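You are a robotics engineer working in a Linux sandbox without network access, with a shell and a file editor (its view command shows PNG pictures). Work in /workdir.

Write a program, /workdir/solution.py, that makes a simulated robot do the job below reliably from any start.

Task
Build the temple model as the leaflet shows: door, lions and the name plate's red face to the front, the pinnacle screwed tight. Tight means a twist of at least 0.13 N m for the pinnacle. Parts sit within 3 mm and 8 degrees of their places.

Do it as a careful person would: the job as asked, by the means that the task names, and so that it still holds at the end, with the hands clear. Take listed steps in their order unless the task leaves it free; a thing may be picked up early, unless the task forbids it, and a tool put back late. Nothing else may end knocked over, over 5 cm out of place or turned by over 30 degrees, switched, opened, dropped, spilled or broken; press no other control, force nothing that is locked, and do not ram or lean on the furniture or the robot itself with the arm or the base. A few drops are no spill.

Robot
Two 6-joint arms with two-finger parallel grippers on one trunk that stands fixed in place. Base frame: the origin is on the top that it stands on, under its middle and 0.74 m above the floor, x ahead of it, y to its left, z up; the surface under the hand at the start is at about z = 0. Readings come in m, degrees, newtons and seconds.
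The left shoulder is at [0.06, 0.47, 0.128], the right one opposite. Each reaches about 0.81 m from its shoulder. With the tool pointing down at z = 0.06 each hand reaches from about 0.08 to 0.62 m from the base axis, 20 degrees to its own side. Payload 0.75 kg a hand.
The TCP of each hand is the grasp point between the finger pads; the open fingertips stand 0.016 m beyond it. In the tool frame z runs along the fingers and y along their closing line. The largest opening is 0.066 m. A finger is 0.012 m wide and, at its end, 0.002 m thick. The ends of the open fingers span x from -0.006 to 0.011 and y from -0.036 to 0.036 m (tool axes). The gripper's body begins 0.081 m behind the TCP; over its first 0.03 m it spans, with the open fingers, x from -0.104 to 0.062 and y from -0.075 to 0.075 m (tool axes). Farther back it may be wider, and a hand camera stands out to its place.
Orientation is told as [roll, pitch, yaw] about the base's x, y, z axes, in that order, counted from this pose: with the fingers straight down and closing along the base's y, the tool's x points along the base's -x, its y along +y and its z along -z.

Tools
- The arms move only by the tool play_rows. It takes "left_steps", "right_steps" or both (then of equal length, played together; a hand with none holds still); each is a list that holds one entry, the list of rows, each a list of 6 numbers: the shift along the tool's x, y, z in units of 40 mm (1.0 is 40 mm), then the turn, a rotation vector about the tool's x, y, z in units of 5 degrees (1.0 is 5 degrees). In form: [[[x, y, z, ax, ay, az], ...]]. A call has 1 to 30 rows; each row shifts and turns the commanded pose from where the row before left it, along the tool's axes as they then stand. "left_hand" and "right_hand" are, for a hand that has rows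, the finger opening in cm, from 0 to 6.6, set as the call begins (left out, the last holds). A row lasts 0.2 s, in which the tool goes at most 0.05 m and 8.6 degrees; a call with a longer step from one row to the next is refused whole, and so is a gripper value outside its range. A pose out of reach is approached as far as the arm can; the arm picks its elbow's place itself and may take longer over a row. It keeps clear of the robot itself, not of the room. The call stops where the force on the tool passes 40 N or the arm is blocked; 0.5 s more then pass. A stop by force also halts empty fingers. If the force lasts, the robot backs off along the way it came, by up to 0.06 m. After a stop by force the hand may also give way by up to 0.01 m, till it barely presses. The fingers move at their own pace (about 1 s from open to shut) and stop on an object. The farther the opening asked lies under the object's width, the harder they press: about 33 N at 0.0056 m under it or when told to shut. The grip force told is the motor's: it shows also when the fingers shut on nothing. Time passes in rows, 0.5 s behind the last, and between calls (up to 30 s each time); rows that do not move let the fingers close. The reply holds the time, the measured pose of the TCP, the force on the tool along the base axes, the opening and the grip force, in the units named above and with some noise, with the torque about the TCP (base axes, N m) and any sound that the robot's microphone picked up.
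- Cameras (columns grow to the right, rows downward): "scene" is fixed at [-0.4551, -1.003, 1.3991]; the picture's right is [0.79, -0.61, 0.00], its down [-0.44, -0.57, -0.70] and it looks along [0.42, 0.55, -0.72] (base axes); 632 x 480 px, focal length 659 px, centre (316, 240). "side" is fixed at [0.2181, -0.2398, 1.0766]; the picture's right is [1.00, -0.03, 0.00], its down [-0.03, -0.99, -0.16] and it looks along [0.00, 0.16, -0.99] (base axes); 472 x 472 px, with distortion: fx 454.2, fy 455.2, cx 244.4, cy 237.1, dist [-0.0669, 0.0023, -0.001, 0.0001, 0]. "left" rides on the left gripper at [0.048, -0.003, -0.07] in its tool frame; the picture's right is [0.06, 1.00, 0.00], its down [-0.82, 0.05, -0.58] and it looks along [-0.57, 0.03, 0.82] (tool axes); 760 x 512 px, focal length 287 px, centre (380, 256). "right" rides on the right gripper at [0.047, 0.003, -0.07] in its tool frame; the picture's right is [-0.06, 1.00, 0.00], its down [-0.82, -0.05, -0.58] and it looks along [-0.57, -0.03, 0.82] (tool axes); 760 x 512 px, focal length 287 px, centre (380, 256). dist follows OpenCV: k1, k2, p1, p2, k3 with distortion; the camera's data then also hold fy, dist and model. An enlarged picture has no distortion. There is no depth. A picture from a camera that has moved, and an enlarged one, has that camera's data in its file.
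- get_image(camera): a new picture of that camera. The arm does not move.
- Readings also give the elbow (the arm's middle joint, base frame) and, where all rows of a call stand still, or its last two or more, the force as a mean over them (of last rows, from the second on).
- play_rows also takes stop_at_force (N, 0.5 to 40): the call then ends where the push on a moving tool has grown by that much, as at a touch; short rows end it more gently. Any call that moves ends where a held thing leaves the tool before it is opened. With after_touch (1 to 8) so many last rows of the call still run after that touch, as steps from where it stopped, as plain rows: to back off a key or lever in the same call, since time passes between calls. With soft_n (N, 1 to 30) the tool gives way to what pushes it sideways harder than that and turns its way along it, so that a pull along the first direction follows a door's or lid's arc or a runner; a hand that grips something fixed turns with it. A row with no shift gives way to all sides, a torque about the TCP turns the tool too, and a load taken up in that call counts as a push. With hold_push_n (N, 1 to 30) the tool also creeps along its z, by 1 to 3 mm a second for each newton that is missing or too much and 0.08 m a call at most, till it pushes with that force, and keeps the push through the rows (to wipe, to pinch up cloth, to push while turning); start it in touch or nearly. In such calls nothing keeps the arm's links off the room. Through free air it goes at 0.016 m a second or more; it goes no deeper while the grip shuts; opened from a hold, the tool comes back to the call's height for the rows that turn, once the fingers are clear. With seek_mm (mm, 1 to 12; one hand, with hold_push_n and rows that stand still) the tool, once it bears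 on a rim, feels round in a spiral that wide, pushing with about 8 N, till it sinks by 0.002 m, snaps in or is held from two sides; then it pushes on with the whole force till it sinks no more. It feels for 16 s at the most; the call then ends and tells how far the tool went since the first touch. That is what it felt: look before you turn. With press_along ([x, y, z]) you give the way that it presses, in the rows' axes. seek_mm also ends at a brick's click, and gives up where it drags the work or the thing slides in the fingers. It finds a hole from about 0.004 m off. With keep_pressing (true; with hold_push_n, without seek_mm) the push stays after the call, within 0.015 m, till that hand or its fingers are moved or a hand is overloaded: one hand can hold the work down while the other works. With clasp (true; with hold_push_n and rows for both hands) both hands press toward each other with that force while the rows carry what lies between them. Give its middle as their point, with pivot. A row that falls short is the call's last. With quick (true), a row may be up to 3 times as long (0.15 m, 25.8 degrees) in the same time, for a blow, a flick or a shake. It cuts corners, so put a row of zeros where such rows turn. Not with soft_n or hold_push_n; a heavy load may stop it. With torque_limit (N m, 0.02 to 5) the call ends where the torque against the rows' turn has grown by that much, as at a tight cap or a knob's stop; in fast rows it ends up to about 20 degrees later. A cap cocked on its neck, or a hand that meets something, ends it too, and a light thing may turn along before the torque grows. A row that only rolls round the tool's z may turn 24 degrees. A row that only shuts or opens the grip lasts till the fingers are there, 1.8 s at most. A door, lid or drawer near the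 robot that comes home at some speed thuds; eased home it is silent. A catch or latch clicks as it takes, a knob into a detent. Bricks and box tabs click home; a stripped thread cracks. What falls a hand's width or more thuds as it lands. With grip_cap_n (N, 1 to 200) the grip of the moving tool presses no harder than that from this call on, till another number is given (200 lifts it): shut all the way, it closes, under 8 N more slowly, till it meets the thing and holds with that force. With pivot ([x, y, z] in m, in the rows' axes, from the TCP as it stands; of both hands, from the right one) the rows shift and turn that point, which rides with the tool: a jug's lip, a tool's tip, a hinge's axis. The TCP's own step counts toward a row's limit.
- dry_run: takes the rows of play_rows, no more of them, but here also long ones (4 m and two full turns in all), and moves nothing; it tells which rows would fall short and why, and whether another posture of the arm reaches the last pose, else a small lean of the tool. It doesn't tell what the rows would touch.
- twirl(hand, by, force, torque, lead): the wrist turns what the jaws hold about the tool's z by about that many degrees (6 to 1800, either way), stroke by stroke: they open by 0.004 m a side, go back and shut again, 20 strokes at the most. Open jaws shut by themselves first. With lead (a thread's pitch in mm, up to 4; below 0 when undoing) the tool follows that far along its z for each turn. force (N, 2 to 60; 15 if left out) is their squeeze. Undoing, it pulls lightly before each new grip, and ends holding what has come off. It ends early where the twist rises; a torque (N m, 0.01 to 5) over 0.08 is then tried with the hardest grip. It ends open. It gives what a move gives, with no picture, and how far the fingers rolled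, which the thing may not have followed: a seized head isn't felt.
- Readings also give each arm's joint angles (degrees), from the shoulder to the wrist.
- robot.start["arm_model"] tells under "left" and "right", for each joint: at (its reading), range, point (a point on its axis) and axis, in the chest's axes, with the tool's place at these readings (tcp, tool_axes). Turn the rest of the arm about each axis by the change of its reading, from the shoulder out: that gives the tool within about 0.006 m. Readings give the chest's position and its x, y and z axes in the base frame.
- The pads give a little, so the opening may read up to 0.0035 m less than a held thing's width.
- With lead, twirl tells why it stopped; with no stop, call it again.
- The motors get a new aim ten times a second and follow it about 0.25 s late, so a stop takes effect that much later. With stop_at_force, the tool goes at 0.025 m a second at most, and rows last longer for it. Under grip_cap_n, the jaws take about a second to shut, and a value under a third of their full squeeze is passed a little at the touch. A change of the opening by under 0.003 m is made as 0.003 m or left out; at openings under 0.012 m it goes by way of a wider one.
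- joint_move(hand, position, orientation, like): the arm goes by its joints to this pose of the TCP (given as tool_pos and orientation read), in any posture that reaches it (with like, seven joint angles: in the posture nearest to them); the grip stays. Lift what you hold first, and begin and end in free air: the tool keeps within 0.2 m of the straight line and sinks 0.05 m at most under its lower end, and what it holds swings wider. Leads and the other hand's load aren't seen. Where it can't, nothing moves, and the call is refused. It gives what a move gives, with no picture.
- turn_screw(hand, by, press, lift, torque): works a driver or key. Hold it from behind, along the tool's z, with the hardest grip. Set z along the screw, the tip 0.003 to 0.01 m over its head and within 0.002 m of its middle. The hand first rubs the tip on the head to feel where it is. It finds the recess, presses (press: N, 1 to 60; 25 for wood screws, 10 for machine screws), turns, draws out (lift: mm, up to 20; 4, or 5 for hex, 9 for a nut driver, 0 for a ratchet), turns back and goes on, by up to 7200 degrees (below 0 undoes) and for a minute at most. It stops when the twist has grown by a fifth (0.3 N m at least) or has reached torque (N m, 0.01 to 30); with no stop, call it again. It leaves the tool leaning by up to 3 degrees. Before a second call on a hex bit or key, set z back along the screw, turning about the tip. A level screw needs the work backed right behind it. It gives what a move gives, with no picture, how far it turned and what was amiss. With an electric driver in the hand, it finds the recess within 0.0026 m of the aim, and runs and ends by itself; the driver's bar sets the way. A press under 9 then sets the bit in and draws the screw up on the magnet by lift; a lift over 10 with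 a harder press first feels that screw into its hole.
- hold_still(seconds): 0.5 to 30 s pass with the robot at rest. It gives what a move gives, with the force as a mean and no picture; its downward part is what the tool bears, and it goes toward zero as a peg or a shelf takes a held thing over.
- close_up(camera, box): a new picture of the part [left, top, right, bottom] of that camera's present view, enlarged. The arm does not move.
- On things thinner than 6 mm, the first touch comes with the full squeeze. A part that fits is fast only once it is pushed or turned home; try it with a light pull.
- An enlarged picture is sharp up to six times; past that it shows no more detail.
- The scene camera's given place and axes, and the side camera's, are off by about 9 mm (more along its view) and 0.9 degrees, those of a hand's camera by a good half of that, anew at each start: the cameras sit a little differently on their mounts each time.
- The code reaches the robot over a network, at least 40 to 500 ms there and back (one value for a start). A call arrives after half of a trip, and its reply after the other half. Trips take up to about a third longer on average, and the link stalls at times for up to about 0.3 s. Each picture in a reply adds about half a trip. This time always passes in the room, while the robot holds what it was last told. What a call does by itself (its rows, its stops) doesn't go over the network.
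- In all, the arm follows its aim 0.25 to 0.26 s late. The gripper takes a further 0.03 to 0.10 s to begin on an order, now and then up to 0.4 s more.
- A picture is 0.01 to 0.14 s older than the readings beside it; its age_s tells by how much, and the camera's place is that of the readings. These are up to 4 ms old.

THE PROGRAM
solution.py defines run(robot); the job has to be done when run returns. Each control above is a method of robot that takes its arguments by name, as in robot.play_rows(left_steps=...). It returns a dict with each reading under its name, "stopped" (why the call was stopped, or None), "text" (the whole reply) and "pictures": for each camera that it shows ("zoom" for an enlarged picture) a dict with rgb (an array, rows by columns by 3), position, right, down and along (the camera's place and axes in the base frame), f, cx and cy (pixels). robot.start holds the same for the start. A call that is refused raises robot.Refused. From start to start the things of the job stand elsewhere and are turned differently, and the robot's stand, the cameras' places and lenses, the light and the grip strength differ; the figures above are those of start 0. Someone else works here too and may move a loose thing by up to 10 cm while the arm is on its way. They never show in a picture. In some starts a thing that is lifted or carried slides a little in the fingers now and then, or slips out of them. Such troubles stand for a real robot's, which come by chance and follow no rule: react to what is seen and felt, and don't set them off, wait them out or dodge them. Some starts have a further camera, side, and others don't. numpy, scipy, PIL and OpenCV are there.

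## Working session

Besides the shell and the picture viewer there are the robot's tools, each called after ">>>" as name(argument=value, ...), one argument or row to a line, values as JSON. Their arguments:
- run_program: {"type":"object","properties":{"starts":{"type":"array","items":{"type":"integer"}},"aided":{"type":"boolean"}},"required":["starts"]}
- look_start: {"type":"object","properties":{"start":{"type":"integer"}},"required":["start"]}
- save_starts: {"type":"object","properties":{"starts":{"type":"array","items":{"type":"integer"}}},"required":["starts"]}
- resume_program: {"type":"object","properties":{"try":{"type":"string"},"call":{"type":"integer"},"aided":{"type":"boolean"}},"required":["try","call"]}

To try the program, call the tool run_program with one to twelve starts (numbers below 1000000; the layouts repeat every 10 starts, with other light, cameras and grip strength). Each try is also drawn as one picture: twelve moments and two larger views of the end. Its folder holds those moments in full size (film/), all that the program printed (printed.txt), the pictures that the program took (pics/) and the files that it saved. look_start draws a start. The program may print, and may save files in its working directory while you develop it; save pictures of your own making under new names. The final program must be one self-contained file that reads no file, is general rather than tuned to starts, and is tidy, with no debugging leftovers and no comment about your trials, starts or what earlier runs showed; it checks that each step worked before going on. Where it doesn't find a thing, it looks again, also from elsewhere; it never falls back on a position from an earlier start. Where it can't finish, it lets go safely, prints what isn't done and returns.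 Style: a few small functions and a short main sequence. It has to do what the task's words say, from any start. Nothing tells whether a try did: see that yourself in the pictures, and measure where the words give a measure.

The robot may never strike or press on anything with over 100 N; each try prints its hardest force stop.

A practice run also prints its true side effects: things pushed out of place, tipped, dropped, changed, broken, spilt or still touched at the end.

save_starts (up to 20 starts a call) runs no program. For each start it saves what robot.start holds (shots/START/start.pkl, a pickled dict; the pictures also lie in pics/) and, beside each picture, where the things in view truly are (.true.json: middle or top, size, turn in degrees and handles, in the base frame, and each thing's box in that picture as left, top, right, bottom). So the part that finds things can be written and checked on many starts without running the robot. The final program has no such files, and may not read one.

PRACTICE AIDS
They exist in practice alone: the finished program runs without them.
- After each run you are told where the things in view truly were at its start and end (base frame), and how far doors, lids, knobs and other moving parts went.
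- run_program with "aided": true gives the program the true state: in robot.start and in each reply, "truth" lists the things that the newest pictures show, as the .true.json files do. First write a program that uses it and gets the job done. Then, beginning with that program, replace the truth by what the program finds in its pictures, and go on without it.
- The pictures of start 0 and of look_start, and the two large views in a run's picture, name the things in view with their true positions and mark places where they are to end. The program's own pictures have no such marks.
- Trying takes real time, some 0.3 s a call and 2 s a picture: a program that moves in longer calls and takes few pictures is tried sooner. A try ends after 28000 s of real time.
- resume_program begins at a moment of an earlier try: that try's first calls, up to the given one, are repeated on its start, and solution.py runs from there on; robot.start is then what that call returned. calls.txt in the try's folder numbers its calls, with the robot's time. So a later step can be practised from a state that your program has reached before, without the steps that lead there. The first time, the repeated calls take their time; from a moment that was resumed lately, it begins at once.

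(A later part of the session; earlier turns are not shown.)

>>> run_program(
  starts=[200,201,202,203,204,205,206,207,208,209,215,217],
)

```text
start 200: the program ran to its end; ended at 1389 s after 822 calls; force stops 0; side effects: none; picture: runs/039_start200/film.png
truly, at the start (base frame, m): stair middle [0.176, 0.106, 0.025], turned -74.0 degrees; guardian lion middle [0.292, 0.137, 0.025], turned -24.0 degrees; guardian lion middle [0.174, 0.184, 0.025], turned -53.0 degrees; little stupa middle [0.524, 0.204, 0.025], turned -70.0 degrees; little stupa middle [0.075, 0.014, 0.025], turned 23.0 degrees; name plate middle [0.468, 0.092, 0.02], turned -97.0 degrees; ground storey middle [0.381, 0.11, 0.041], turned -17.0 degrees; large roof middle [0.182, -0.268, 0.015], turned -105.0 degrees; middle storey middle [0.304, 0.198, 0.03], turned -52.0 degrees; middle roof middle [0.403, -0.248, 0.013], turned -85.0 degrees; top storey middle [0.109, -0.064, 0.032], turned 96.0 degrees; small roof middle [0.365, -0.427, 0.013], turned 147.0 degrees; lotus ring middle [0.442, -0.16, 0.004], turned 136.0 degrees; pinnacle middle [0.264, -0.385, 0.02], turned -120.0 degrees; temple base middle [0.278, -0.05, 0.033], turned -90.0 degrees; slotted block middle [0.468, 0.092, 0.007], turned -97.0 degrees
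truly, at the end (base frame, m): stair middle [0.248, -0.05, 0.037], turned -90.0 degrees; guardian lion middle [0.214, -0.012, 0.037], turned -90.0 degrees; guardian lion middle [0.213, -0.09, 0.037], turned -90.0 degrees; little stupa middle [0.214, -0.134, 0.037], turned 180.0 degrees; little stupa middle [0.214, 0.032, 0.037], turned 90.0 degrees; name plate middle [0.178, -0.051, 0.024], turned -90.0 degrees; ground storey middle [0.315, -0.051, 0.095], turned -93.0 degrees; large roof middle [0.315, -0.051, 0.111], turned 177.0 degrees; middle storey middle [0.315, -0.051, 0.155], turned 89.0 degrees; middle roof middle [0.314, -0.051, 0.16], turned 177.0 degrees; top storey middle [0.315, -0.051, 0.205], turned -1.0 degrees; small roof middle [0.315, -0.052, 0.207], turned -91.0 degrees; lotus ring middle [0.315, -0.052, 0.224], turned 63.0 degrees; pinnacle middle [0.315, -0.051, 0.248], turned -85.0 degrees; hand bell middle [0.61, -0.62, 0.068], turned -125.0 degrees; timber offcut middle [0.61, 0.53, 0.018], turned -55.0 degrees
the stair is not where it was
the name plate slipped out of the fingers
the name plate can't be taken where it seems to be
The temple is built.

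start 201: the program ran to its end; ended at 1441 s after 796 calls; force stops 0; side effects: none; picture: runs/039_start201/film.png
truly, at the start (base frame, m): stair middle [0.326, 0.087, 0.025], turned -86.0 degrees; guardian lion middle [0.151, 0.063, 0.025], turned -149.0 degrees; guardian lion middle [0.256, 0.079, 0.025], turned -114.0 degrees; little stupa middle [0.479, 0.178, 0.025], turned -60.0 degrees; little stupa middle [0.491, 0.004, 0.025], turned -11.0 degrees; name plate middle [0.396, 0.136, 0.02], turned -107.0 degrees; ground storey middle [0.144, -0.125, 0.041], turned -5.0 degrees; large roof middle [0.254, -0.353, 0.015], turned 176.0 degrees; middle storey middle [0.403, 0.26, 0.03], turned 112.0 degrees; middle roof middle [0.391, -0.355, 0.013], turned -88.0 degrees; top storey middle [0.413, 0.048, 0.032], turned -62.0 degrees; small roof middle [0.553, -0.526, 0.013], turned 123.0 degrees; lotus ring middle [0.354, -0.47, 0.004], turned 103.0 degrees; pinnacle middle [0.303, -0.506, 0.009], turned 116.0 degrees; slotted block middle [0.396, 0.136, 0.007], turned -107.0 degrees; temple base middle [0.328, -0.15, 0.033], turned -90.0 degrees
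truly, at the end (base frame, m): stair middle [0.299, -0.15, 0.037], turned -90.0 degrees; guardian lion middle [0.264, -0.189, 0.037], turned -90.0 degrees; guardian lion middle [0.264, -0.111, 0.037], turned -90.0 degrees; little stupa middle [0.264, -0.233, 0.037], turned 0.0 degrees; little stupa middle [0.264, -0.068, 0.037], turned -90.0 degrees; name plate middle [0.228, -0.15, 0.024], turned -90.0 degrees; ground storey middle [0.365, -0.15, 0.095], turned -93.0 degrees; large roof middle [0.365, -0.15, 0.111], turned 87.0 degrees; middle storey middle [0.365, -0.151, 0.155], turned 89.0 degrees; middle roof middle [0.365, -0.15, 0.16], turned -92.0 degrees; top storey middle [0.364, -0.151, 0.205], turned -89.0 degrees; small roof middle [0.364, -0.151, 0.207], turned 90.0 degrees; lotus ring middle [0.364, -0.152, 0.224], turned 98.0 degrees; pinnacle middle [0.364, -0.151, 0.248], turned 9.0 degrees; timber offcut middle [0.66, 0.43, 0.018], turned -55.0 degrees
The temple is built.

start 202: the program ran to its end; ended at 1240 s after 772 calls; force stops 0; side effects: none; picture: runs/039_start202/film.png
truly, at the start (base frame, m): stair middle [0.368, 0.041, 0.025], turned -83.0 degrees; guardian lion middle [0.171, 0.042, 0.025], turned -90.0 degrees; guardian lion middle [0.256, 0.142, 0.025], turned -122.0 degrees; little stupa middle [0.453, 0.117, 0.025], turned 179.0 degrees; little stupa middle [0.614, 0.089, 0.025], turned 4.0 degrees; name plate middle [0.519, 0.08, 0.02], turned -66.0 degrees; ground storey middle [0.061, -0.1, 0.041], turned -81.0 degrees; large roof middle [0.272, -0.354, 0.015], turned -88.0 degrees; middle storey middle [0.343, 0.196, 0.03], turned -107.0 degrees; middle roof middle [0.442, -0.325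, 0.013], turned -91.0 degrees; top storey middle [0.061, 0.097, 0.032], turned -26.0 degrees; small roof middle [0.441, -0.46, 0.013], turned -45.0 degrees; lotus ring middle [0.088, -0.212, 0.004], turned 40.0 degrees; pinnacle middle [0.332, -0.512, 0.008], turned 55.0 degrees; slotted block middle [0.519, 0.08, 0.007], turned -66.0 degrees; temple base middle [0.328, -0.15, 0.033], turned -90.0 degrees
truly, at the end (base frame, m): stair middle [0.299, -0.149, 0.037], turned -90.0 degrees; guardian lion middle [0.265, -0.11, 0.037], turned -90.0 degrees; guardian lion middle [0.265, -0.188, 0.037], turned -90.0 degrees; little stupa middle [0.265, -0.067, 0.037], turned -90.0 degrees; little stupa middle [0.265, -0.233, 0.037], turned 90.0 degrees; name plate middle [0.227, -0.149, 0.024], turned -90.0 degrees; ground storey middle [0.366, -0.15, 0.095], turned -93.0 degrees; large roof middle [0.366, -0.15, 0.111], turned -93.0 degrees; middle storey middle [0.366, -0.15, 0.155], turned 179.0 degrees; middle roof middle [0.366, -0.149, 0.16], turned 177.0 degrees; top storey middle [0.366, -0.15, 0.205], turned -90.0 degrees; small roof middle [0.366, -0.15, 0.207], turned -90.0 degrees; lotus ring middle [0.367, -0.149, 0.224], turned 49.0 degrees; pinnacle middle [0.366, -0.15, 0.248], turned 66.0 degrees
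The temple is built.

start 203: the program ran to its end; ended at 1645 s after 937 calls; force stops 0; side effects: none; picture: runs/039_start203/film.png
truly, at the start (base frame, m): stair middle [0.126, -0.061, 0.025], turned -69.0 degrees; guardian lion middle [0.142, 0.003, 0.025], turned 26.0 degrees; guardian lion middle [0.221, 0.185, 0.025], turned 166.0 degrees; little stupa middle [0.534, 0.113, 0.025], turned -129.0 degrees; little stupa middle [0.504, 0.243, 0.025], turned -139.0 degrees; name plate middle [0.596, -0.007, 0.02], turned -77.0 degrees; ground storey middle [0.337, 0.035, 0.041], turned -95.0 degrees; large roof middle [0.28, -0.368, 0.015], turned -88.0 degrees; middle storey middle [0.237, 0.099, 0.03], turned -99.0 degrees; middle roof middle [0.442, -0.349, 0.013], turned -150.0 degrees; top storey middle [0.404, 0.085, 0.032], turned 112.0 degrees; small roof middle [0.462, -0.542, 0.013], turned -161.0 degrees; lotus ring middle [0.198, -0.461, 0.004], turned 92.0 degrees; pinnacle middle [0.126, -0.342, 0.02], turned -92.0 degrees; temple base middle [0.328, -0.15, 0.033], turned -90.0 degrees; leaflet middle [0.64, -0.285, 0.133], turned -92.0 degrees
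truly, at the end (base frame, m): stair middle [0.299, -0.149, 0.037], turned -90.0 degrees; guardian lion middle [0.264, -0.11, 0.037], turned -90.0 degrees; guardian lion middle [0.264, -0.189, 0.037], turned -90.0 degrees; little stupa middle [0.263, -0.066, 0.037], turned -180.0 degrees; little stupa middle [0.264, -0.233, 0.037], turned -90.0 degrees; name plate middle [0.227, -0.15, 0.024], turned -90.0 degrees; ground storey middle [0.365, -0.15, 0.095], turned -93.0 degrees; large roof middle [0.365, -0.15, 0.111], turned -93.0 degrees; middle storey middle [0.365, -0.15, 0.155], turned 89.0 degrees; middle roof middle [0.365, -0.15, 0.16], turned 179.0 degrees; top storey middle [0.366, -0.15, 0.205], turned 89.0 degrees; small roof middle [0.366, -0.15, 0.207], turned 178.0 degrees; lotus ring middle [0.365, -0.149, 0.224], turned -126.0 degrees; pinnacle middle [0.366, -0.15, 0.248], turned -29.0 degrees; timber offcut middle [0.66, 0.43, 0.018], turned -55.0 degrees
The temple is built.

start 204: the program ran to its end; ended at 1468 s after 822 calls; force stops 0; side effects: none; picture: runs/039_start204/film.png
truly, at the start (base frame, m): stair middle [0.148, -0.046, 0.025], turned -118.0 degrees; guardian lion middle [0.353, 0.061, 0.025], turned -36.0 degrees; guardian lion middle [0.28, 0.138, 0.025], turned -110.0 degrees; little stupa middle [0.138, -0.169, 0.025], turned -134.0 degrees; little stupa middle [0.328, 0.177, 0.025], turned -75.0 degrees; name plate middle [0.524, 0.032, 0.02], turned -119.0 degrees; ground storey middle [0.407, 0.217, 0.041], turned -39.0 degrees; large roof middle [0.234, -0.364, 0.015], turned -96.0 degrees; middle storey middle [0.519, 0.141, 0.03], turned 123.0 degrees; middle roof middle [0.351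, -0.599, 0.013], turned -96.0 degrees; top storey middle [0.232, 0.076, 0.032], turned -94.0 degrees; small roof middle [0.389, -0.358, 0.013], turned -15.0 degrees; lotus ring middle [0.465, -0.509, 0.004], turned -70.0 degrees; pinnacle middle [0.188, -0.509, 0.02], turned -123.0 degrees; timber offcut middle [0.66, 0.43, 0.018], turned -55.0 degrees; temple base middle [0.328, -0.15, 0.033], turned -90.0 degrees
truly, at the end (base frame, m): stair middle [0.299, -0.15, 0.037], turned -90.0 degrees; guardian lion middle [0.264, -0.112, 0.037], turned -90.0 degrees; guardian lion middle [0.264, -0.19, 0.037], turned -90.0 degrees; little stupa middle [0.264, -0.068, 0.037], turned -90.0 degrees; little stupa middle [0.264, -0.234, 0.037], turned 0.0 degrees; name plate middle [0.228, -0.15, 0.024], turned -90.0 degrees; ground storey middle [0.365, -0.151, 0.095], turned -93.0 degrees; large roof middle [0.365, -0.151, 0.111], turned 177.0 degrees; middle storey middle [0.365, -0.151, 0.155], turned 87.0 degrees; middle roof middle [0.365, -0.151, 0.16], turned 176.0 degrees; top storey middle [0.365, -0.151, 0.205], turned 179.0 degrees; small roof middle [0.365, -0.151, 0.207], turned -90.0 degrees; lotus ring middle [0.365, -0.152, 0.224], turned -58.0 degrees; pinnacle middle [0.365, -0.151, 0.248], turned 12.0 degrees; timber offcut middle [0.66, 0.43, 0.018], turned -55.0 degrees
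the middle roof slipped out of the fingers
The temple is built.

start 205: the program ran to its end; ended at 1414 s after 778 calls; force stops 0; side effects: none; picture: runs/039_start205/film.png
truly, at the start (base frame, m): stair middle [0.139, -0.007, 0.025], turned -93.0 degrees; guardian lion middle [0.138, 0.105, 0.025], turned -85.0 degrees; guardian lion middle [0.331, 0.23, 0.025], turned 57.0 degrees; little stupa middle [0.153, -0.093, 0.025], turned 138.0 degrees; little stupa middle [0.253, 0.152, 0.025], turned 111.0 degrees; name plate middle [0.483, 0.122, 0.02], turned -73.0 degrees; ground storey middle [0.472, 0.238, 0.041], turned 139.0 degrees; large roof middle [0.28, -0.251, 0.015], turned -92.0 degrees; middle storey middle [0.408, 0.141, 0.03], turned 29.0 degrees; middle roof middle [0.425, -0.26, 0.013], turned -75.0 degrees; top storey middle [0.255, 0.247, 0.032], turned -140.0 degrees; small roof middle [0.143, -0.242, 0.013], turned -80.0 degrees; lotus ring middle [0.446, -0.441, 0.004], turned 106.0 degrees; pinnacle middle [0.146, -0.372, 0.02], turned -93.0 degrees; temple base middle [0.328, -0.05, 0.033], turned -90.0 degrees; slotted block middle [0.483, 0.122, 0.007], turned -73.0 degrees
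truly, at the end (base frame, m): stair middle [0.299, -0.05, 0.037], turned -90.0 degrees; guardian lion middle [0.265, -0.012, 0.037], turned -90.0 degrees; guardian lion middle [0.265, -0.09, 0.037], turned -90.0 degrees; little stupa middle [0.264, -0.133, 0.037], turned -180.0 degrees; little stupa middle [0.264, 0.032, 0.037], turned 180.0 degrees; name plate middle [0.229, -0.051, 0.024], turned -90.0 degrees; ground storey middle [0.365, -0.051, 0.095], turned -93.0 degrees; large roof middle [0.366, -0.051, 0.111], turned 177.0 degrees; middle storey middle [0.365, -0.05, 0.155], turned 85.0 degrees; middle roof middle [0.365, -0.05, 0.16], turned 173.0 degrees; top storey middle [0.365, -0.05, 0.205], turned -3.0 degrees; small roof middle [0.365, -0.05, 0.207], turned 0.0 degrees; lotus ring middle [0.366, -0.05, 0.224], turned -133.0 degrees; pinnacle middle [0.365, -0.05, 0.248], turned 121.0 degrees; timber offcut middle [0.66, 0.53, 0.018], turned -55.0 degrees; hand bell middle [0.66, -0.62, 0.068], turned -125.0 degrees
The temple is built.

start 206: the program ran to its end; ended at 1328 s after 842 calls; force stops 0; side effects: none; picture: runs/039_start206/film.png
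truly, at the start (base frame, m): stair middle [0.244, 0.015, 0.025], turned -89.0 degrees; guardian lion middle [0.361, 0.044, 0.025], turned -78.0 degrees; guardian lion middle [0.133, 0.073, 0.025], turned -130.0 degrees; little stupa middle [0.525, 0.209, 0.025], turned 100.0 degrees; little stupa middle [0.484, -0.052, 0.025], turned -101.0 degrees; name plate middle [0.526, 0.046, 0.02], turned -88.0 degrees; ground storey middle [0.497, 0.14, 0.041], turned -26.0 degrees; large roof middle [0.247, -0.372, 0.015], turned 92.0 degrees; middle storey middle [0.309, 0.207, 0.03], turned 164.0 degrees; middle roof middle [0.407, -0.398, 0.013], turned -153.0 degrees; top storey middle [0.162, -0.099, 0.032], turned -120.0 degrees; small roof middle [0.294, -0.572, 0.013], turned -6.0 degrees; lotus ring middle [0.45, -0.514, 0.004], turned 35.0 degrees; pinnacle middle [0.204, -0.485, 0.02], turned -124.0 degrees; temple base middle [0.328, -0.15, 0.033], turned -90.0 degrees; leaflet middle [0.645, -0.228, 0.133], turned -91.0 degrees
truly, at the end (base frame, m): stair middle [0.298, -0.148, 0.037], turned -91.0 degrees; guardian lion middle [0.264, -0.109, 0.037], turned -91.0 degrees; guardian lion middle [0.263, -0.186, 0.037], turned -90.0 degrees; little stupa middle [0.263, -0.231, 0.037], turned 180.0 degrees; little stupa middle [0.264, -0.064, 0.037], turned 90.0 degrees; name plate middle [0.228, -0.148, 0.024], turned -90.0 degrees; ground storey middle [0.364, -0.149, 0.095], turned -93.0 degrees; large roof middle [0.365, -0.148, 0.111], turned 87.0 degrees; middle storey middle [0.364, -0.148, 0.155], turned 88.0 degrees; middle roof middle [0.364, -0.149, 0.16], turned 177.0 degrees; top storey middle [0.364, -0.149, 0.205], turned 178.0 degrees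; small roof middle [0.364, -0.149, 0.207], turned -92.0 degrees; lotus ring middle [0.364, -0.149, 0.224], turned 33.0 degrees; pinnacle middle [0.364, -0.149, 0.248], turned 21.0 degrees
the ground storey is not where it was
The temple is built.

start 207: the program ran to its end; ended at 1226 s after 760 calls; force stops 0; side effects: none; picture: runs/039_start207/film.png
truly, at the start (base frame, m): stair middle [0.257, 0.095, 0.025], turned -92.0 degrees; guardian lion middle [0.135, 0.075, 0.025], turned -103.0 degrees; guardian lion middle [0.347, 0.123, 0.025], turned -27.0 degrees; little stupa middle [0.416, 0.134, 0.025], turned 113.0 degrees; little stupa middle [0.298, 0.165, 0.025], turned 174.0 degrees; name plate middle [0.524, 0.177, 0.02], turned -94.0 degrees; ground storey middle [0.65, 0.172, 0.041], turned -15.0 degrees; large roof middle [0.05, -0.191, 0.015], turned 20.0 degrees; middle storey middle [0.06, 0.143, 0.03], turned -18.0 degrees; middle roof middle [0.271, -0.263, 0.013], turned 54.0 degrees; top storey middle [0.424, 0.257, 0.032], turned -108.0 degrees; small roof middle [0.404, -0.433, 0.013], turned 29.0 degrees; lotus ring middle [0.221, -0.431, 0.004], turned 125.0 degrees; pinnacle middle [0.274, -0.417, 0.02], turned -102.0 degrees; temple base middle [0.328, -0.05, 0.033], turned -90.0 degrees; slotted block middle [0.524, 0.177, 0.007], turned -94.0 degrees
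truly, at the end (base frame, m): stair middle [0.299, -0.051, 0.037], turned -90.0 degrees; guardian lion middle [0.265, -0.013, 0.037], turned -90.0 degrees; guardian lion middle [0.264, -0.09, 0.037], turned -90.0 degrees; little stupa middle [0.264, -0.134, 0.037], turned 0.0 degrees; little stupa middle [0.264, 0.032, 0.037], turned 180.0 degrees; name plate middle [0.229, -0.052, 0.024], turned -90.0 degrees; ground storey middle [0.366, -0.051, 0.095], turned -93.0 degrees; large roof middle [0.365, -0.051, 0.111], turned -93.0 degrees; middle storey middle [0.365, -0.051, 0.155], turned -2.0 degrees; middle roof middle [0.365, -0.051, 0.16], turned 177.0 degrees; top storey middle [0.365, -0.052, 0.205], turned -90.0 degrees; small roof middle [0.365, -0.051, 0.207], turned 180.0 degrees; lotus ring middle [0.365, -0.051, 0.224], turned -27.0 degrees; pinnacle middle [0.365, -0.052, 0.248], turned -136.0 degrees; hand bell middle [0.66, -0.62, 0.068], turned -125.0 degrees; timber offcut middle [0.66, 0.53, 0.018], turned -55.0 degrees
The temple is built.

start 208: the program ran to its end; ended at 1382 s after 744 calls; force stops 0; side effects: none; picture: runs/039_start208/film.png
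truly, at the start (base frame, m): stair middle [0.108, -0.09, 0.025], turned -71.0 degrees; guardian lion middle [0.186, 0.072, 0.025], turned -32.0 degrees; guardian lion middle [0.221, 0.186, 0.025], turned -140.0 degrees; little stupa middle [0.487, -0.101, 0.025], turned 125.0 degrees; little stupa middle [0.44, 0.13, 0.025], turned 36.0 degrees; name plate middle [0.405, 0.022, 0.02], turned -94.0 degrees; ground storey middle [0.325, 0.065, 0.041], turned -73.0 degrees; large roof middle [0.248, -0.341, 0.015], turned -87.0 degrees; middle storey middle [0.377, 0.163, 0.03], turned -128.0 degrees; middle roof middle [0.45, -0.34, 0.013], turned -95.0 degrees; top storey middle [0.142, -0.008, 0.032], turned -54.0 degrees; small roof middle [0.428, -0.5, 0.013], turned 22.0 degrees; lotus ring middle [0.2, -0.472, 0.004], turned -95.0 degrees; pinnacle middle [0.338, -0.487, 0.02], turned -67.0 degrees; timber offcut middle [0.66, 0.43, 0.018], turned -55.0 degrees; temple base middle [0.329, -0.15, 0.033], turned -90.0 degrees
truly, at the end (base frame, m): stair middle [0.298, -0.15, 0.037], turned -90.0 degrees; guardian lion middle [0.264, -0.11, 0.037], turned -90.0 degrees; guardian lion middle [0.264, -0.189, 0.037], turned -90.0 degrees; little stupa middle [0.264, -0.067, 0.037], turned 0.0 degrees; little stupa middle [0.264, -0.233, 0.037], turned 90.0 degrees; name plate middle [0.229, -0.151, 0.024], turned -90.0 degrees; ground storey middle [0.365, -0.15, 0.095], turned -92.0 degrees; large roof middle [0.366, -0.15, 0.111], turned -93.0 degrees; middle storey middle [0.365, -0.15, 0.155], turned -179.0 degrees; middle roof middle [0.366, -0.15, 0.16], turned -180.0 degrees; top storey middle [0.366, -0.15, 0.205], turned -89.0 degrees; small roof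 middle [0.366, -0.149, 0.207], turned -2.0 degrees; lotus ring middle [0.366, -0.15, 0.224], turned 112.0 degrees; pinnacle middle [0.366, -0.15, 0.248], turned -49.0 degrees
The temple is built.

start 209: the program ran to its end; ended at 2174 s after 1161 calls; force stops 0; side effects: none; picture: runs/039_start209/film.png
truly, at the start (base frame, m): stair middle [0.279, 0.114, 0.025], turned -77.0 degrees; guardian lion middle [0.278, 0.171, 0.025], turned -51.0 degrees; guardian lion middle [0.164, 0.234, 0.025], turned -110.0 degrees; little stupa middle [0.396, 0.166, 0.025], turned -45.0 degrees; little stupa middle [0.49, 0.079, 0.025], turned -26.0 degrees; name plate middle [0.505, 0.168, 0.02], turned -100.0 degrees; ground storey middle [0.404, 0.236, 0.041], turned 159.0 degrees; large roof middle [0.272, -0.257, 0.015], turned -96.0 degrees; middle storey middle [0.126, 0.039, 0.03], turned 100.0 degrees; middle roof middle [0.432, -0.282, 0.013], turned -126.0 degrees; top storey middle [0.144, 0.157, 0.032], turned -144.0 degrees; small roof middle [0.342, -0.422, 0.013], turned -31.0 degrees; lotus ring middle [0.125, -0.336, 0.004], turned -61.0 degrees; pinnacle middle [0.232, -0.382, 0.008], turned -152.0 degrees; temple base middle [0.328, -0.05, 0.033], turned -90.0 degrees; slotted block middle [0.505, 0.168, 0.007], turned -100.0 degrees
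truly, at the end (base frame, m): stair middle [0.299, -0.051, 0.037], turned -90.0 degrees; guardian lion middle [0.264, -0.012, 0.037], turned -90.0 degrees; guardian lion middle [0.264, -0.09, 0.037], turned -90.0 degrees; little stupa middle [0.264, 0.032, 0.037], turned 180.0 degrees; little stupa middle [0.264, -0.133, 0.037], turned 0.0 degrees; name plate middle [0.229, -0.051, 0.024], turned 90.0 degrees; ground storey middle [0.365, -0.05, 0.095], turned -93.0 degrees; large roof middle [0.365, -0.05, 0.111], turned 87.0 degrees; middle storey middle [0.366, -0.05, 0.155], turned -93.0 degrees; middle roof middle [0.365, -0.05, 0.16], turned 177.0 degrees; top storey middle [0.366, -0.05, 0.205], turned 88.0 degrees; small roof middle [0.366, -0.05, 0.207], turned 0.0 degrees; lotus ring middle [0.365, -0.05, 0.224], turned -62.0 degrees; pinnacle middle [0.366, -0.05, 0.248], turned -128.0 degrees; timber offcut middle [0.66, 0.53, 0.018], turned -55.0 degrees; hand bell middle [0.66, -0.62, 0.068], turned -125.0 degrees
the lotus ring slipped out of the fingers
the lotus ring can't be taken where it seems to be
the lotus ring can't be taken where it seems to be
the lotus ring can't be taken where it seems to be
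the lotus ring can't be taken where it seems to be
the lotus ring can't be taken where it seems to be
the turning was stopped
the turning was stopped
The temple is built.

start 215: the program ran to its end; ended at 1814 s after 913 calls; force stops 0; side effects: none; picture: runs/039_start215/film.png
truly, at the start (base frame, m): stair middle [0.139, -0.007, 0.025], turned -93.0 degrees; guardian lion middle [0.138, 0.105, 0.025], turned -85.0 degrees; guardian lion middle [0.331, 0.23, 0.025], turned 57.0 degrees; little stupa middle [0.153, -0.093, 0.025], turned 138.0 degrees; little stupa middle [0.253, 0.152, 0.025], turned 111.0 degrees; name plate middle [0.483, 0.122, 0.02], turned -73.0 degrees; ground storey middle [0.472, 0.238, 0.041], turned 139.0 degrees; large roof middle [0.28, -0.251, 0.015], turned -92.0 degrees; middle storey middle [0.408, 0.141, 0.03], turned 29.0 degrees; middle roof middle [0.425, -0.26, 0.013], turned -75.0 degrees; top storey middle [0.255, 0.247, 0.032], turned -140.0 degrees; small roof middle [0.143, -0.242, 0.013], turned -80.0 degrees; lotus ring middle [0.446, -0.441, 0.004], turned 106.0 degrees; pinnacle middle [0.146, -0.372, 0.02], turned -93.0 degrees; temple base middle [0.328, -0.05, 0.033], turned -90.0 degrees; slotted block middle [0.483, 0.122, 0.007], turned -73.0 degrees
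truly, at the end (base frame, m): stair middle [0.299, -0.051, 0.037], turned -90.0 degrees; guardian lion middle [0.265, -0.012, 0.037], turned -90.0 degrees; guardian lion middle [0.265, -0.09, 0.037], turned -90.0 degrees; little stupa middle [0.264, -0.134, 0.037], turned -180.0 degrees; little stupa middle [0.265, 0.032, 0.037], turned 180.0 degrees; name plate middle [0.229, -0.05, 0.024], turned -90.0 degrees; ground storey middle [0.366, -0.051, 0.095], turned -92.0 degrees; large roof middle [0.366, -0.05, 0.111], turned 87.0 degrees; middle storey middle [0.366, -0.051, 0.155], turned -89.0 degrees; middle roof middle [0.366, -0.051, 0.16], turned 0.0 degrees; top storey middle [0.366, -0.05, 0.205], turned 3.0 degrees; small roof middle [0.366, -0.05, 0.207], turned 0.0 degrees; lotus ring middle [0.366, -0.05, 0.224], turned -39.0 degrees; pinnacle middle [0.366, -0.05, 0.248], turned 30.0 degrees; timber offcut middle [0.66, 0.53, 0.018], turned -55.0 degrees; hand bell middle [0.66, -0.62, 0.068], turned -125.0 degrees
the middle roof slipped out of the fingers
The temple is built.

start 217: the program ran to its end; ended at 1737 s after 922 calls; force stops 0; side effects: none; picture: runs/039_start217/film.png
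truly, at the start (base frame, m): stair middle [0.257, 0.095, 0.025], turned -92.0 degrees; guardian lion middle [0.135, 0.075, 0.025], turned -103.0 degrees; guardian lion middle [0.347, 0.123, 0.025], turned -27.0 degrees; little stupa middle [0.416, 0.134, 0.025], turned 113.0 degrees; little stupa middle [0.298, 0.165, 0.025], turned 174.0 degrees; name plate middle [0.524, 0.177, 0.02], turned -94.0 degrees; ground storey middle [0.65, 0.172, 0.041], turned -15.0 degrees; large roof middle [0.05, -0.191, 0.015], turned 20.0 degrees; middle storey middle [0.06, 0.143, 0.03], turned -18.0 degrees; middle roof middle [0.271, -0.263, 0.013], turned 54.0 degrees; top storey middle [0.424, 0.257, 0.032], turned -108.0 degrees; small roof middle [0.404, -0.433, 0.013], turned 29.0 degrees; lotus ring middle [0.221, -0.431, 0.004], turned 125.0 degrees; pinnacle middle [0.274, -0.417, 0.02], turned -102.0 degrees; temple base middle [0.328, -0.05, 0.033], turned -90.0 degrees; slotted block middle [0.524, 0.177, 0.007], turned -94.0 degrees
truly, at the end (base frame, m): stair middle [0.299, -0.051, 0.037], turned -90.0 degrees; guardian lion middle [0.264, -0.011, 0.037], turned -90.0 degrees; guardian lion middle [0.264, -0.09, 0.037], turned -90.0 degrees; little stupa middle [0.264, -0.134, 0.037], turned 0.0 degrees; little stupa middle [0.264, 0.032, 0.037], turned -180.0 degrees; name plate middle [0.228, -0.051, 0.024], turned -90.0 degrees; ground storey middle [0.365, -0.051, 0.095], turned -92.0 degrees; large roof middle [0.366, -0.051, 0.111], turned -93.0 degrees; middle storey middle [0.365, -0.051, 0.155], turned -179.0 degrees; middle roof middle [0.365, -0.05, 0.16], turned 179.0 degrees; top storey middle [0.365, -0.05, 0.205], turned 93.0 degrees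; small roof middle [0.365, -0.05, 0.207], turned 0.0 degrees; lotus ring middle [0.365, -0.051, 0.224], turned -9.0 degrees; pinnacle middle [0.365, -0.05, 0.248], turned -125.0 degrees; hand bell middle [0.66, -0.62, 0.068], turned -125.0 degrees; timber offcut middle [0.66, 0.53, 0.018], turned -55.0 degrees
the stair is not where it was
the middle storey has slid in the fingers
The temple is built.
```

```bash
cd /workdir/runs/039_start209; ls | head; ls pics | wc -l; cat printed.txt; cd /workdir/dev; cat src/j_survey.py
```

```text
calls.txt
film
film.png
pics
printed.txt
solution.py
572
the lotus ring slipped out of the fingers
the lotus ring can't be taken where it seems to be
the lotus ring can't be taken where it seems to be
the lotus ring can't be taken where it seems to be
the lotus ring can't be taken where it seems to be
the lotus ring can't be taken where it seems to be
the turning was stopped
the turning was stopped
The temple is built.


# ---------------------------------------------------------------- surveying the table

FLOOR = np.mgrid[30:WALL:5, -650:651:5, 0:1].reshape(3, -1).T.astype(float)
BAND = ([0, 0, 380, 256], [380, 0, 760, 256])
LOOSE = [*ROOFS, GROUND, MIDDLE, TOP, STAIR, STUPA, STUPA, BLOCK, PLATE, LION, LION, PINNACLE, RING]


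def covered(arm, q, points):
    """Which points show well in the part of the picture that the fingers leave free."""
    T = arm.camera(q)
    local = apply(inv(T), points)
    across, down = (local[:, :2] / np.maximum(local[:, 2:], 1)).T
    steep = (T[2, 3] - points[:, 2]) / norm(local, axis=1) > 0.62
    return steep & (np.abs(across) < 1.15) & (down > -0.8) & (down < -0.3) & (norm(local, axis=1) * local[:, 2] < 450 ** 2)


def survey_postures(scene, arm, cells):
    """A short round of postures from which each cell is seen twice."""
    cells = cells[RANDOM.permutation(len(cells))[:400]] + 20 * UP
    q = np.vstack([viewpoints(arm, cell, 280, 50, 60)[0] for cell in cells[:150]])
    cloud = scene.obstacles()
    q = np.array([p for p in RANDOM.permutation(q)[:500] if arm.tool(p)[0, 3] > 120 and clearance(arm, p, OPEN, cloud, enough=50) >= 50])
    cover, need, chosen = np.array([covered(arm, p, cells) for p in q]), np.ones(len(cells)), []
    while len(q) and len(chosen) < 8 and (cover @ need).max() > 0.02 * len(cells):
        best = (cover @ need).argmax()
        need = np.where(cover[best], (need == 1) * 0.4, need)
        cover[norm(q - q[best], axis=1) < 0.3] = False
        chosen.append(q[best])
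    while chosen:
        yield chosen.pop(norm(np.array(chosen) - arm.q, axis=1).argmin())


def look_over(scene, cells):
    """Pictures of these cells of the table, each arm taking those on its side."""
    views = []
    for arm in sorted(scene.arms, key=lambda arm: abs(arm.tool()[1, 3])):
        own = cells[cells[:, 1] * np.sign(arm.chain.shoulder[1]) > -90]
        if len(own) > 0.3 * len(cells):
            for q in survey_postures(scene, arm, own):
                go(scene, arm, q)
                views += [arm.picture(half) for half in BAND]
    return views


def table_chroma(views):
    samples = [view.rgb[tuple(view.project(FLOOR[::31][view.sees(FLOOR[::31], view.blind)]).astype(int).T[::-1])] for view in views]
    hues = chroma(np.vstack(samples))
    return np.median(hues[norm(hues - np.median(hues, axis=0), axis=1) < 0.1], axis=0)


def pin_down(views, kind, rests, centre, known):
    """The best score and pose of a part that rests near a place in one of these ways."""
    slack, radius = max(2, kind.shape.reach / 16), max(16, 0.35 * kind.shape.reach)
    views = clearest(views, centre + kind.shape.points * 0.6, known, 5)
    if not views:
        return 0, None
    step = 1.6 * slack / norm(kind.shape.size[:2] / 2) / DEG
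    poses = [flat(*centre, yaw * DEG) @ rest for rest in rests for yaw in np.arange(0, kind.period(rest), step)]
    poses = [T for T in poses if kind is not LEAFLET or T[:3, 0] @ centre > 0]
    score, T = search(views, kind.shape, poses, grid(radius, slack), slack, known)
    for finer in (0.5,) if slack < 7 else (1, 0.5, 0.25):
        ways = (0, 90, 180, 270) if kind.grips and kind.turns == 1 and T[2, 2] > 0.99 else (0,)
        poses = turns_of(T, np.add.outer(ways, np.linspace(-2, 2, 5) * step * finer).ravel())
        score, T = search(views, kind.shape, poses, grid(4, 0.8) * slack * finer, slack * finer, known)
    return score, T


def find(scene, views, kind):
    """The best score and pose of a part among the likely places."""
    blocks = [body for body in scene.things if body.kind is BLOCK and kind is PLATE]
    trials = [([pose(5 * UP)], block.T[:3, 3], scene.around(block)) for block in blocks]
    places = list(itertools.islice(likely_places(views, kind, FLOOR, scene.things), 6))
    ways = [kind.rests[:1]] + [kind.rests[1:]] * bool(kind.grips and kind.rests[1:])
    trials += [(rests, place, scene.things) for rests in ways for place in places]
    best = 0, None
    for trial in trials:
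        best = max(best, pin_down(views, kind, *trial), key=lambda found: found[0])
        if best[0] > (1.2 if kind is LEAFLET else 0.88 if kind is PLATE else 0.97):
            break
    return best


def ledges(scene, near, radius):
    """The places round a point on which a part may lie: the table and the upward faces of things."""
    cells = [FLOOR]
    for body in scene.things:
        rows = body.shape.faces
        cells.append(apply(body.T, rows[(rows[:, 3:6] @ body.T[2, :3] > 0.7) & (spread(len(rows)) < rows[:, 6] / 25), :3]))
    cells = np.vstack(cells)
    cells = cells[norm(cells[:, :2] - near[:2], axis=1).argsort()[:int(radius ** 2 / 7)]]
    return cells[np.max([body.shape.depth(apply(inv(body.T), cells + UP)) for body in scene.things], axis=0) < 0]


def inspect(scene, kind, T, earlier=(), distance=105):
    """Looks closely and from two sides at where a part may be; if it is there, it is added to the scene."""
    guess, views = scene.add(kind, T), list(earlier)

    def liking(_, eyes):
        ways = unit(eyes - guess.middle)
        breadth = np.abs(ways @ T[:3, :3]) @ (kind.shape.size.min() / kind.shape.size)
        return sum(12 * np.maximum(0.5, ways @ unit(view.T[:3, 3] - guess.middle)) for view in views) - 15 * np.minimum(breadth, 0.7)

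    try:
        for farther, arm in itertools.product((0, 120), np.repeat(by_nearness(scene, guess.middle), 2)):
            if len(views) < len(earlier) + 2 and face(scene, arm, guess, distance + farther + kind.shape.reach, liking):
                views.append(arm.snap(guess.points, 28))
    finally:
        scene.things.remove(guess)
    poses = [stirred(np.tile(T, (15000, 1, 1)), kind.shape, 4, 0.25), strewn(kind, ledges(scene, guess.middle, 30), 30000)]
    score, guess.T = hunt(views, kind, np.vstack(poses), scene.things)
    if kind in (PLATE, RING) and guess.T[2, 2] < -0.5:
        guess.T = guess.T @ swung(kind.shape.middle, np.pi)
    covariance = doubt(2, 3, lever=guess.T[:3, 3] - guess.middle)
    if score > 0.8 and score + refit(views, guess, scene.things, covariance, 10, 0.8) > 1.35:
        return scene.add(kind, guess.T, views=views)
    return None


def look_for(scene, kind, near):
    """Adds a part to the scene, looking first round a place and then ever wider; from what lies far off, the hand keeps its distance."""
    decoys, scene.decoys = scene.decoys, []
    for radius in (130, 260, 2000):
        cells = FLOOR[norm(FLOOR[:, :2] - near[:2], axis=1).argsort()[:radius ** 2 // 8]]
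        views = look_over(scene, cells)
        places = [(place, 40) for place in itertools.islice(likely_places(views, kind, cells, scene.things), radius // 200 + 3)]
        for place, reach in [(near, 130)] + places + [(near, 70)]:
            score, T = hunt(views, kind, strewn(kind, ledges(scene, place, reach), 750 * reach), scene.things + decoys)
            if score > 0.72:
                body = inspect(scene, kind, T, (), 105 if norm(T[:2, 3] - near[:2]) < 220 else 240)
                if body:
                    return body
                decoys.append(Body(kind.shape, T))
    raise Trouble('the %s is nowhere to be seen' % kind.name)


def find_lost(scene):
    found = []
    while scene.lost:
        found.append(look_for(scene, *scene.lost[0]))
        del scene.lost[0]
    return found


def find_again(scene, body, *views):
    """Inspects a part that isn't as it was thought to be; what isn't there any more is noted as lost."""
    scene.lose(body)
    found = inspect(scene, body.kind, body.T, views)
    if found is None:
        raise Trouble('the %s is not where it was' % body.kind.name)
    scene.lost.pop()
    return found


def front_evidence(scene, body, turns):
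    """For each turn of the part, how much its front looks like the front rather than like another side; 0 if it wasn't seen."""
    points, colour, _ = FRONTS[body.kind]
    sums = np.zeros((len(turns), 2))
    for view in body.views:
        seen = Body(body.shape, body.T)
        if not view.sees(body.middle[None], view.blind)[0] or fit([view], seen, scene.around(body), doubt(2, 1)) < 0.35:
            continue
        window = Window(view, seen.points, 0.5, ())
        for k, T in enumerate(seen.T @ turns):
            where, slant = apply(T, points), unit(view.T[:3, 3] - seen.middle) @ -T[:3, 0]
            if slant > 0.4 and view.sees(where, scene.around(body)).all():
                sums[k] += slant * window.read(window.colours, colour, where, np.zeros((1, 3)))[:, 0]
    return (sums[:, 0] - 0.33 * sums[:, 1]) / (sums[:, 1] + 0.1)


def find_front(scene, body):
    """Turns the body in the scene so that its front is the marked side, looking at more sides; False if that doesn't get plain."""
    turns = np.array([turn for turn in FRONTS[body.kind][2] if turn[2, 2] > 0 or body.lies_flat])
    for attempt in range(6):
        evidence = front_evidence(scene, body, turns)
        best, second = (-evidence).argsort()[:2]
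        if evidence[best] - evidence[second] > 0.17:
            scene.move(body, body.T @ turns[best], inv(body.prior))
            return True
        outward = -(body.T @ turns[[best, second]])[:, :3, 0]
        arm = [arm for arm in by_nearness(scene, body.middle) if not arm.load][-(attempt % 3 == 2)]
        if face(scene, arm, body, 150, lambda q, eyes: -15 * np.minimum(0.65, (unit(eyes - body.middle) @ outward.T).max(1)),
                -15 if body.lies_flat else 35):
            body.views.append(arm.snap(body.points, 20))
    return False


# ---------------------------------------------------------------- calibrating the arms on the base

def see_fingers(scene, arm):
    """Finds the camera's place on the hand from where the fingertips show."""
    tips = Body(fingertips(arm.width), arm.tool())
    view = arm.snap(apply(tips.T, tips.shape.edges[:, :3]), 14)
    view.blind = []
    tips.T = search([view], tips.shape, [arm.tool(view.q)], grid(22, 1.5, 3), 1.5)[1]
    if fit([view], tips, [], doubt(3, 0.4, lever=tips.T[:3, 3] - view.T[:3, 3]), 2) < 0.66:
        return False
    scene.sightings.append(Sighting(view, tips, [], None))
    scene.adjust()
    return True


def see_base(scene, arm, spread):
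    """Finds the base in a picture whose camera may be off by so many degrees, and learns from it."""
    base = scene.base
    view = arm.snap(base.points, 25)
    known = any(sighting.landmark for sighting in scene.sightings)
    poses = turns_of(base.T, range(-6, 7, 3) if known else range(0, 360, 6))
    T = search([view], base.shape, poses, grid(14 * spread, 5), 5)[1]
    poses = [nudged(T, np.r_[0, 0, 0, turn]) for turn in RANDOM.normal(size=(10 * spread, 3)) * spread / 2 * DEG]
    seen = Body(base.shape, search([view], base.shape, [T] + poses, grid(12, 3, 3), 3)[1])
    if refit([view], seen, [], doubt(5, 2), 12, 0.68) < 0.6:
        return False
    if not known:
        base.T = base.expected = flat(*seen.T[:2, 3], 0, yaw_of(seen.T))
    scene.sightings.append(Sighting(view, seen, [], base))
    scene.adjust(3)
    return True


def calibrate(scene, arm):
    """Looks at the fingertips, and at the base from several very different postures."""
    postures, fingers_seen, count = [arm.q], False, 0
    for _ in range(14):
        face(scene, arm, scene.base, 210,
             lambda q, eyes: -5 * np.minimum(1.2, norm((q[:, None] - postures)[..., 3:] * (1.5, 1.5, 1), axis=2).min(1)))
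        postures.append(arm.q)
        fingers_seen = fingers_seen or see_fingers(scene, arm)
        count += see_base(scene, arm, 5 if count < 2 else 2)
        if count >= 5 and fingers_seen:
            return
    raise Trouble("the %s arm's camera can't make out the base" % arm.hand)


def learn_from(scene, views, body):
    """Improves the calibration by all views that show a thing."""
    for view in views:
        view.refresh()
        seen = view.sees(body.middle[None], view.blind)[0] and measure(scene, view, body, 6, 0)
        if seen:
            learn(scene, view, body, seen)
    for view in views:
        view.refresh()


def survey(scene):
    """Finds the base, calibrates both arms on it, and finds the leaflet and all parts."""
    views = look_over(scene, FLOOR)
    for arm in scene.arms:
        arm.table = table_chroma([view for view in views if view.arm is arm])
    for _ in range(3):
        place = next(likely_places(views, BASE, FLOOR[::3], []), None)
        if place is not None:
            break
        views += look_over(scene, FLOOR)
    else:
        raise Trouble('the base is nowhere to be seen')
    scene.base = scene.add(BASE, pose(place), doubt((30, 30, 0.05), (0.02, 0.02, 10)))
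    for arm in sorted(scene.arms, key=lambda arm: abs(arm.tool()[1, 3])):
        calibrate(scene, arm)
    learn_from(scene, views, scene.base)
    for kind in [LEAFLET] + LOOSE:
        score, T = find(scene, views, kind)
        if score < 0.8 and not kind.grips:
            views += look_over(scene, FLOOR)
            score, T = find(scene, views, kind)
        if score >= 0.8:
            learn_from(scene, views * (kind in TOWER[:6]), scene.add(kind, T, views=views))
        elif kind is LEAFLET:
            raise Trouble('the leaflet is nowhere to be seen')
        elif kind.grips:
            scene.lost.append((kind, (scene.base.T if T is None else T)[:3, 3]))
    scene.unseen = []
    find_lost(scene)
```

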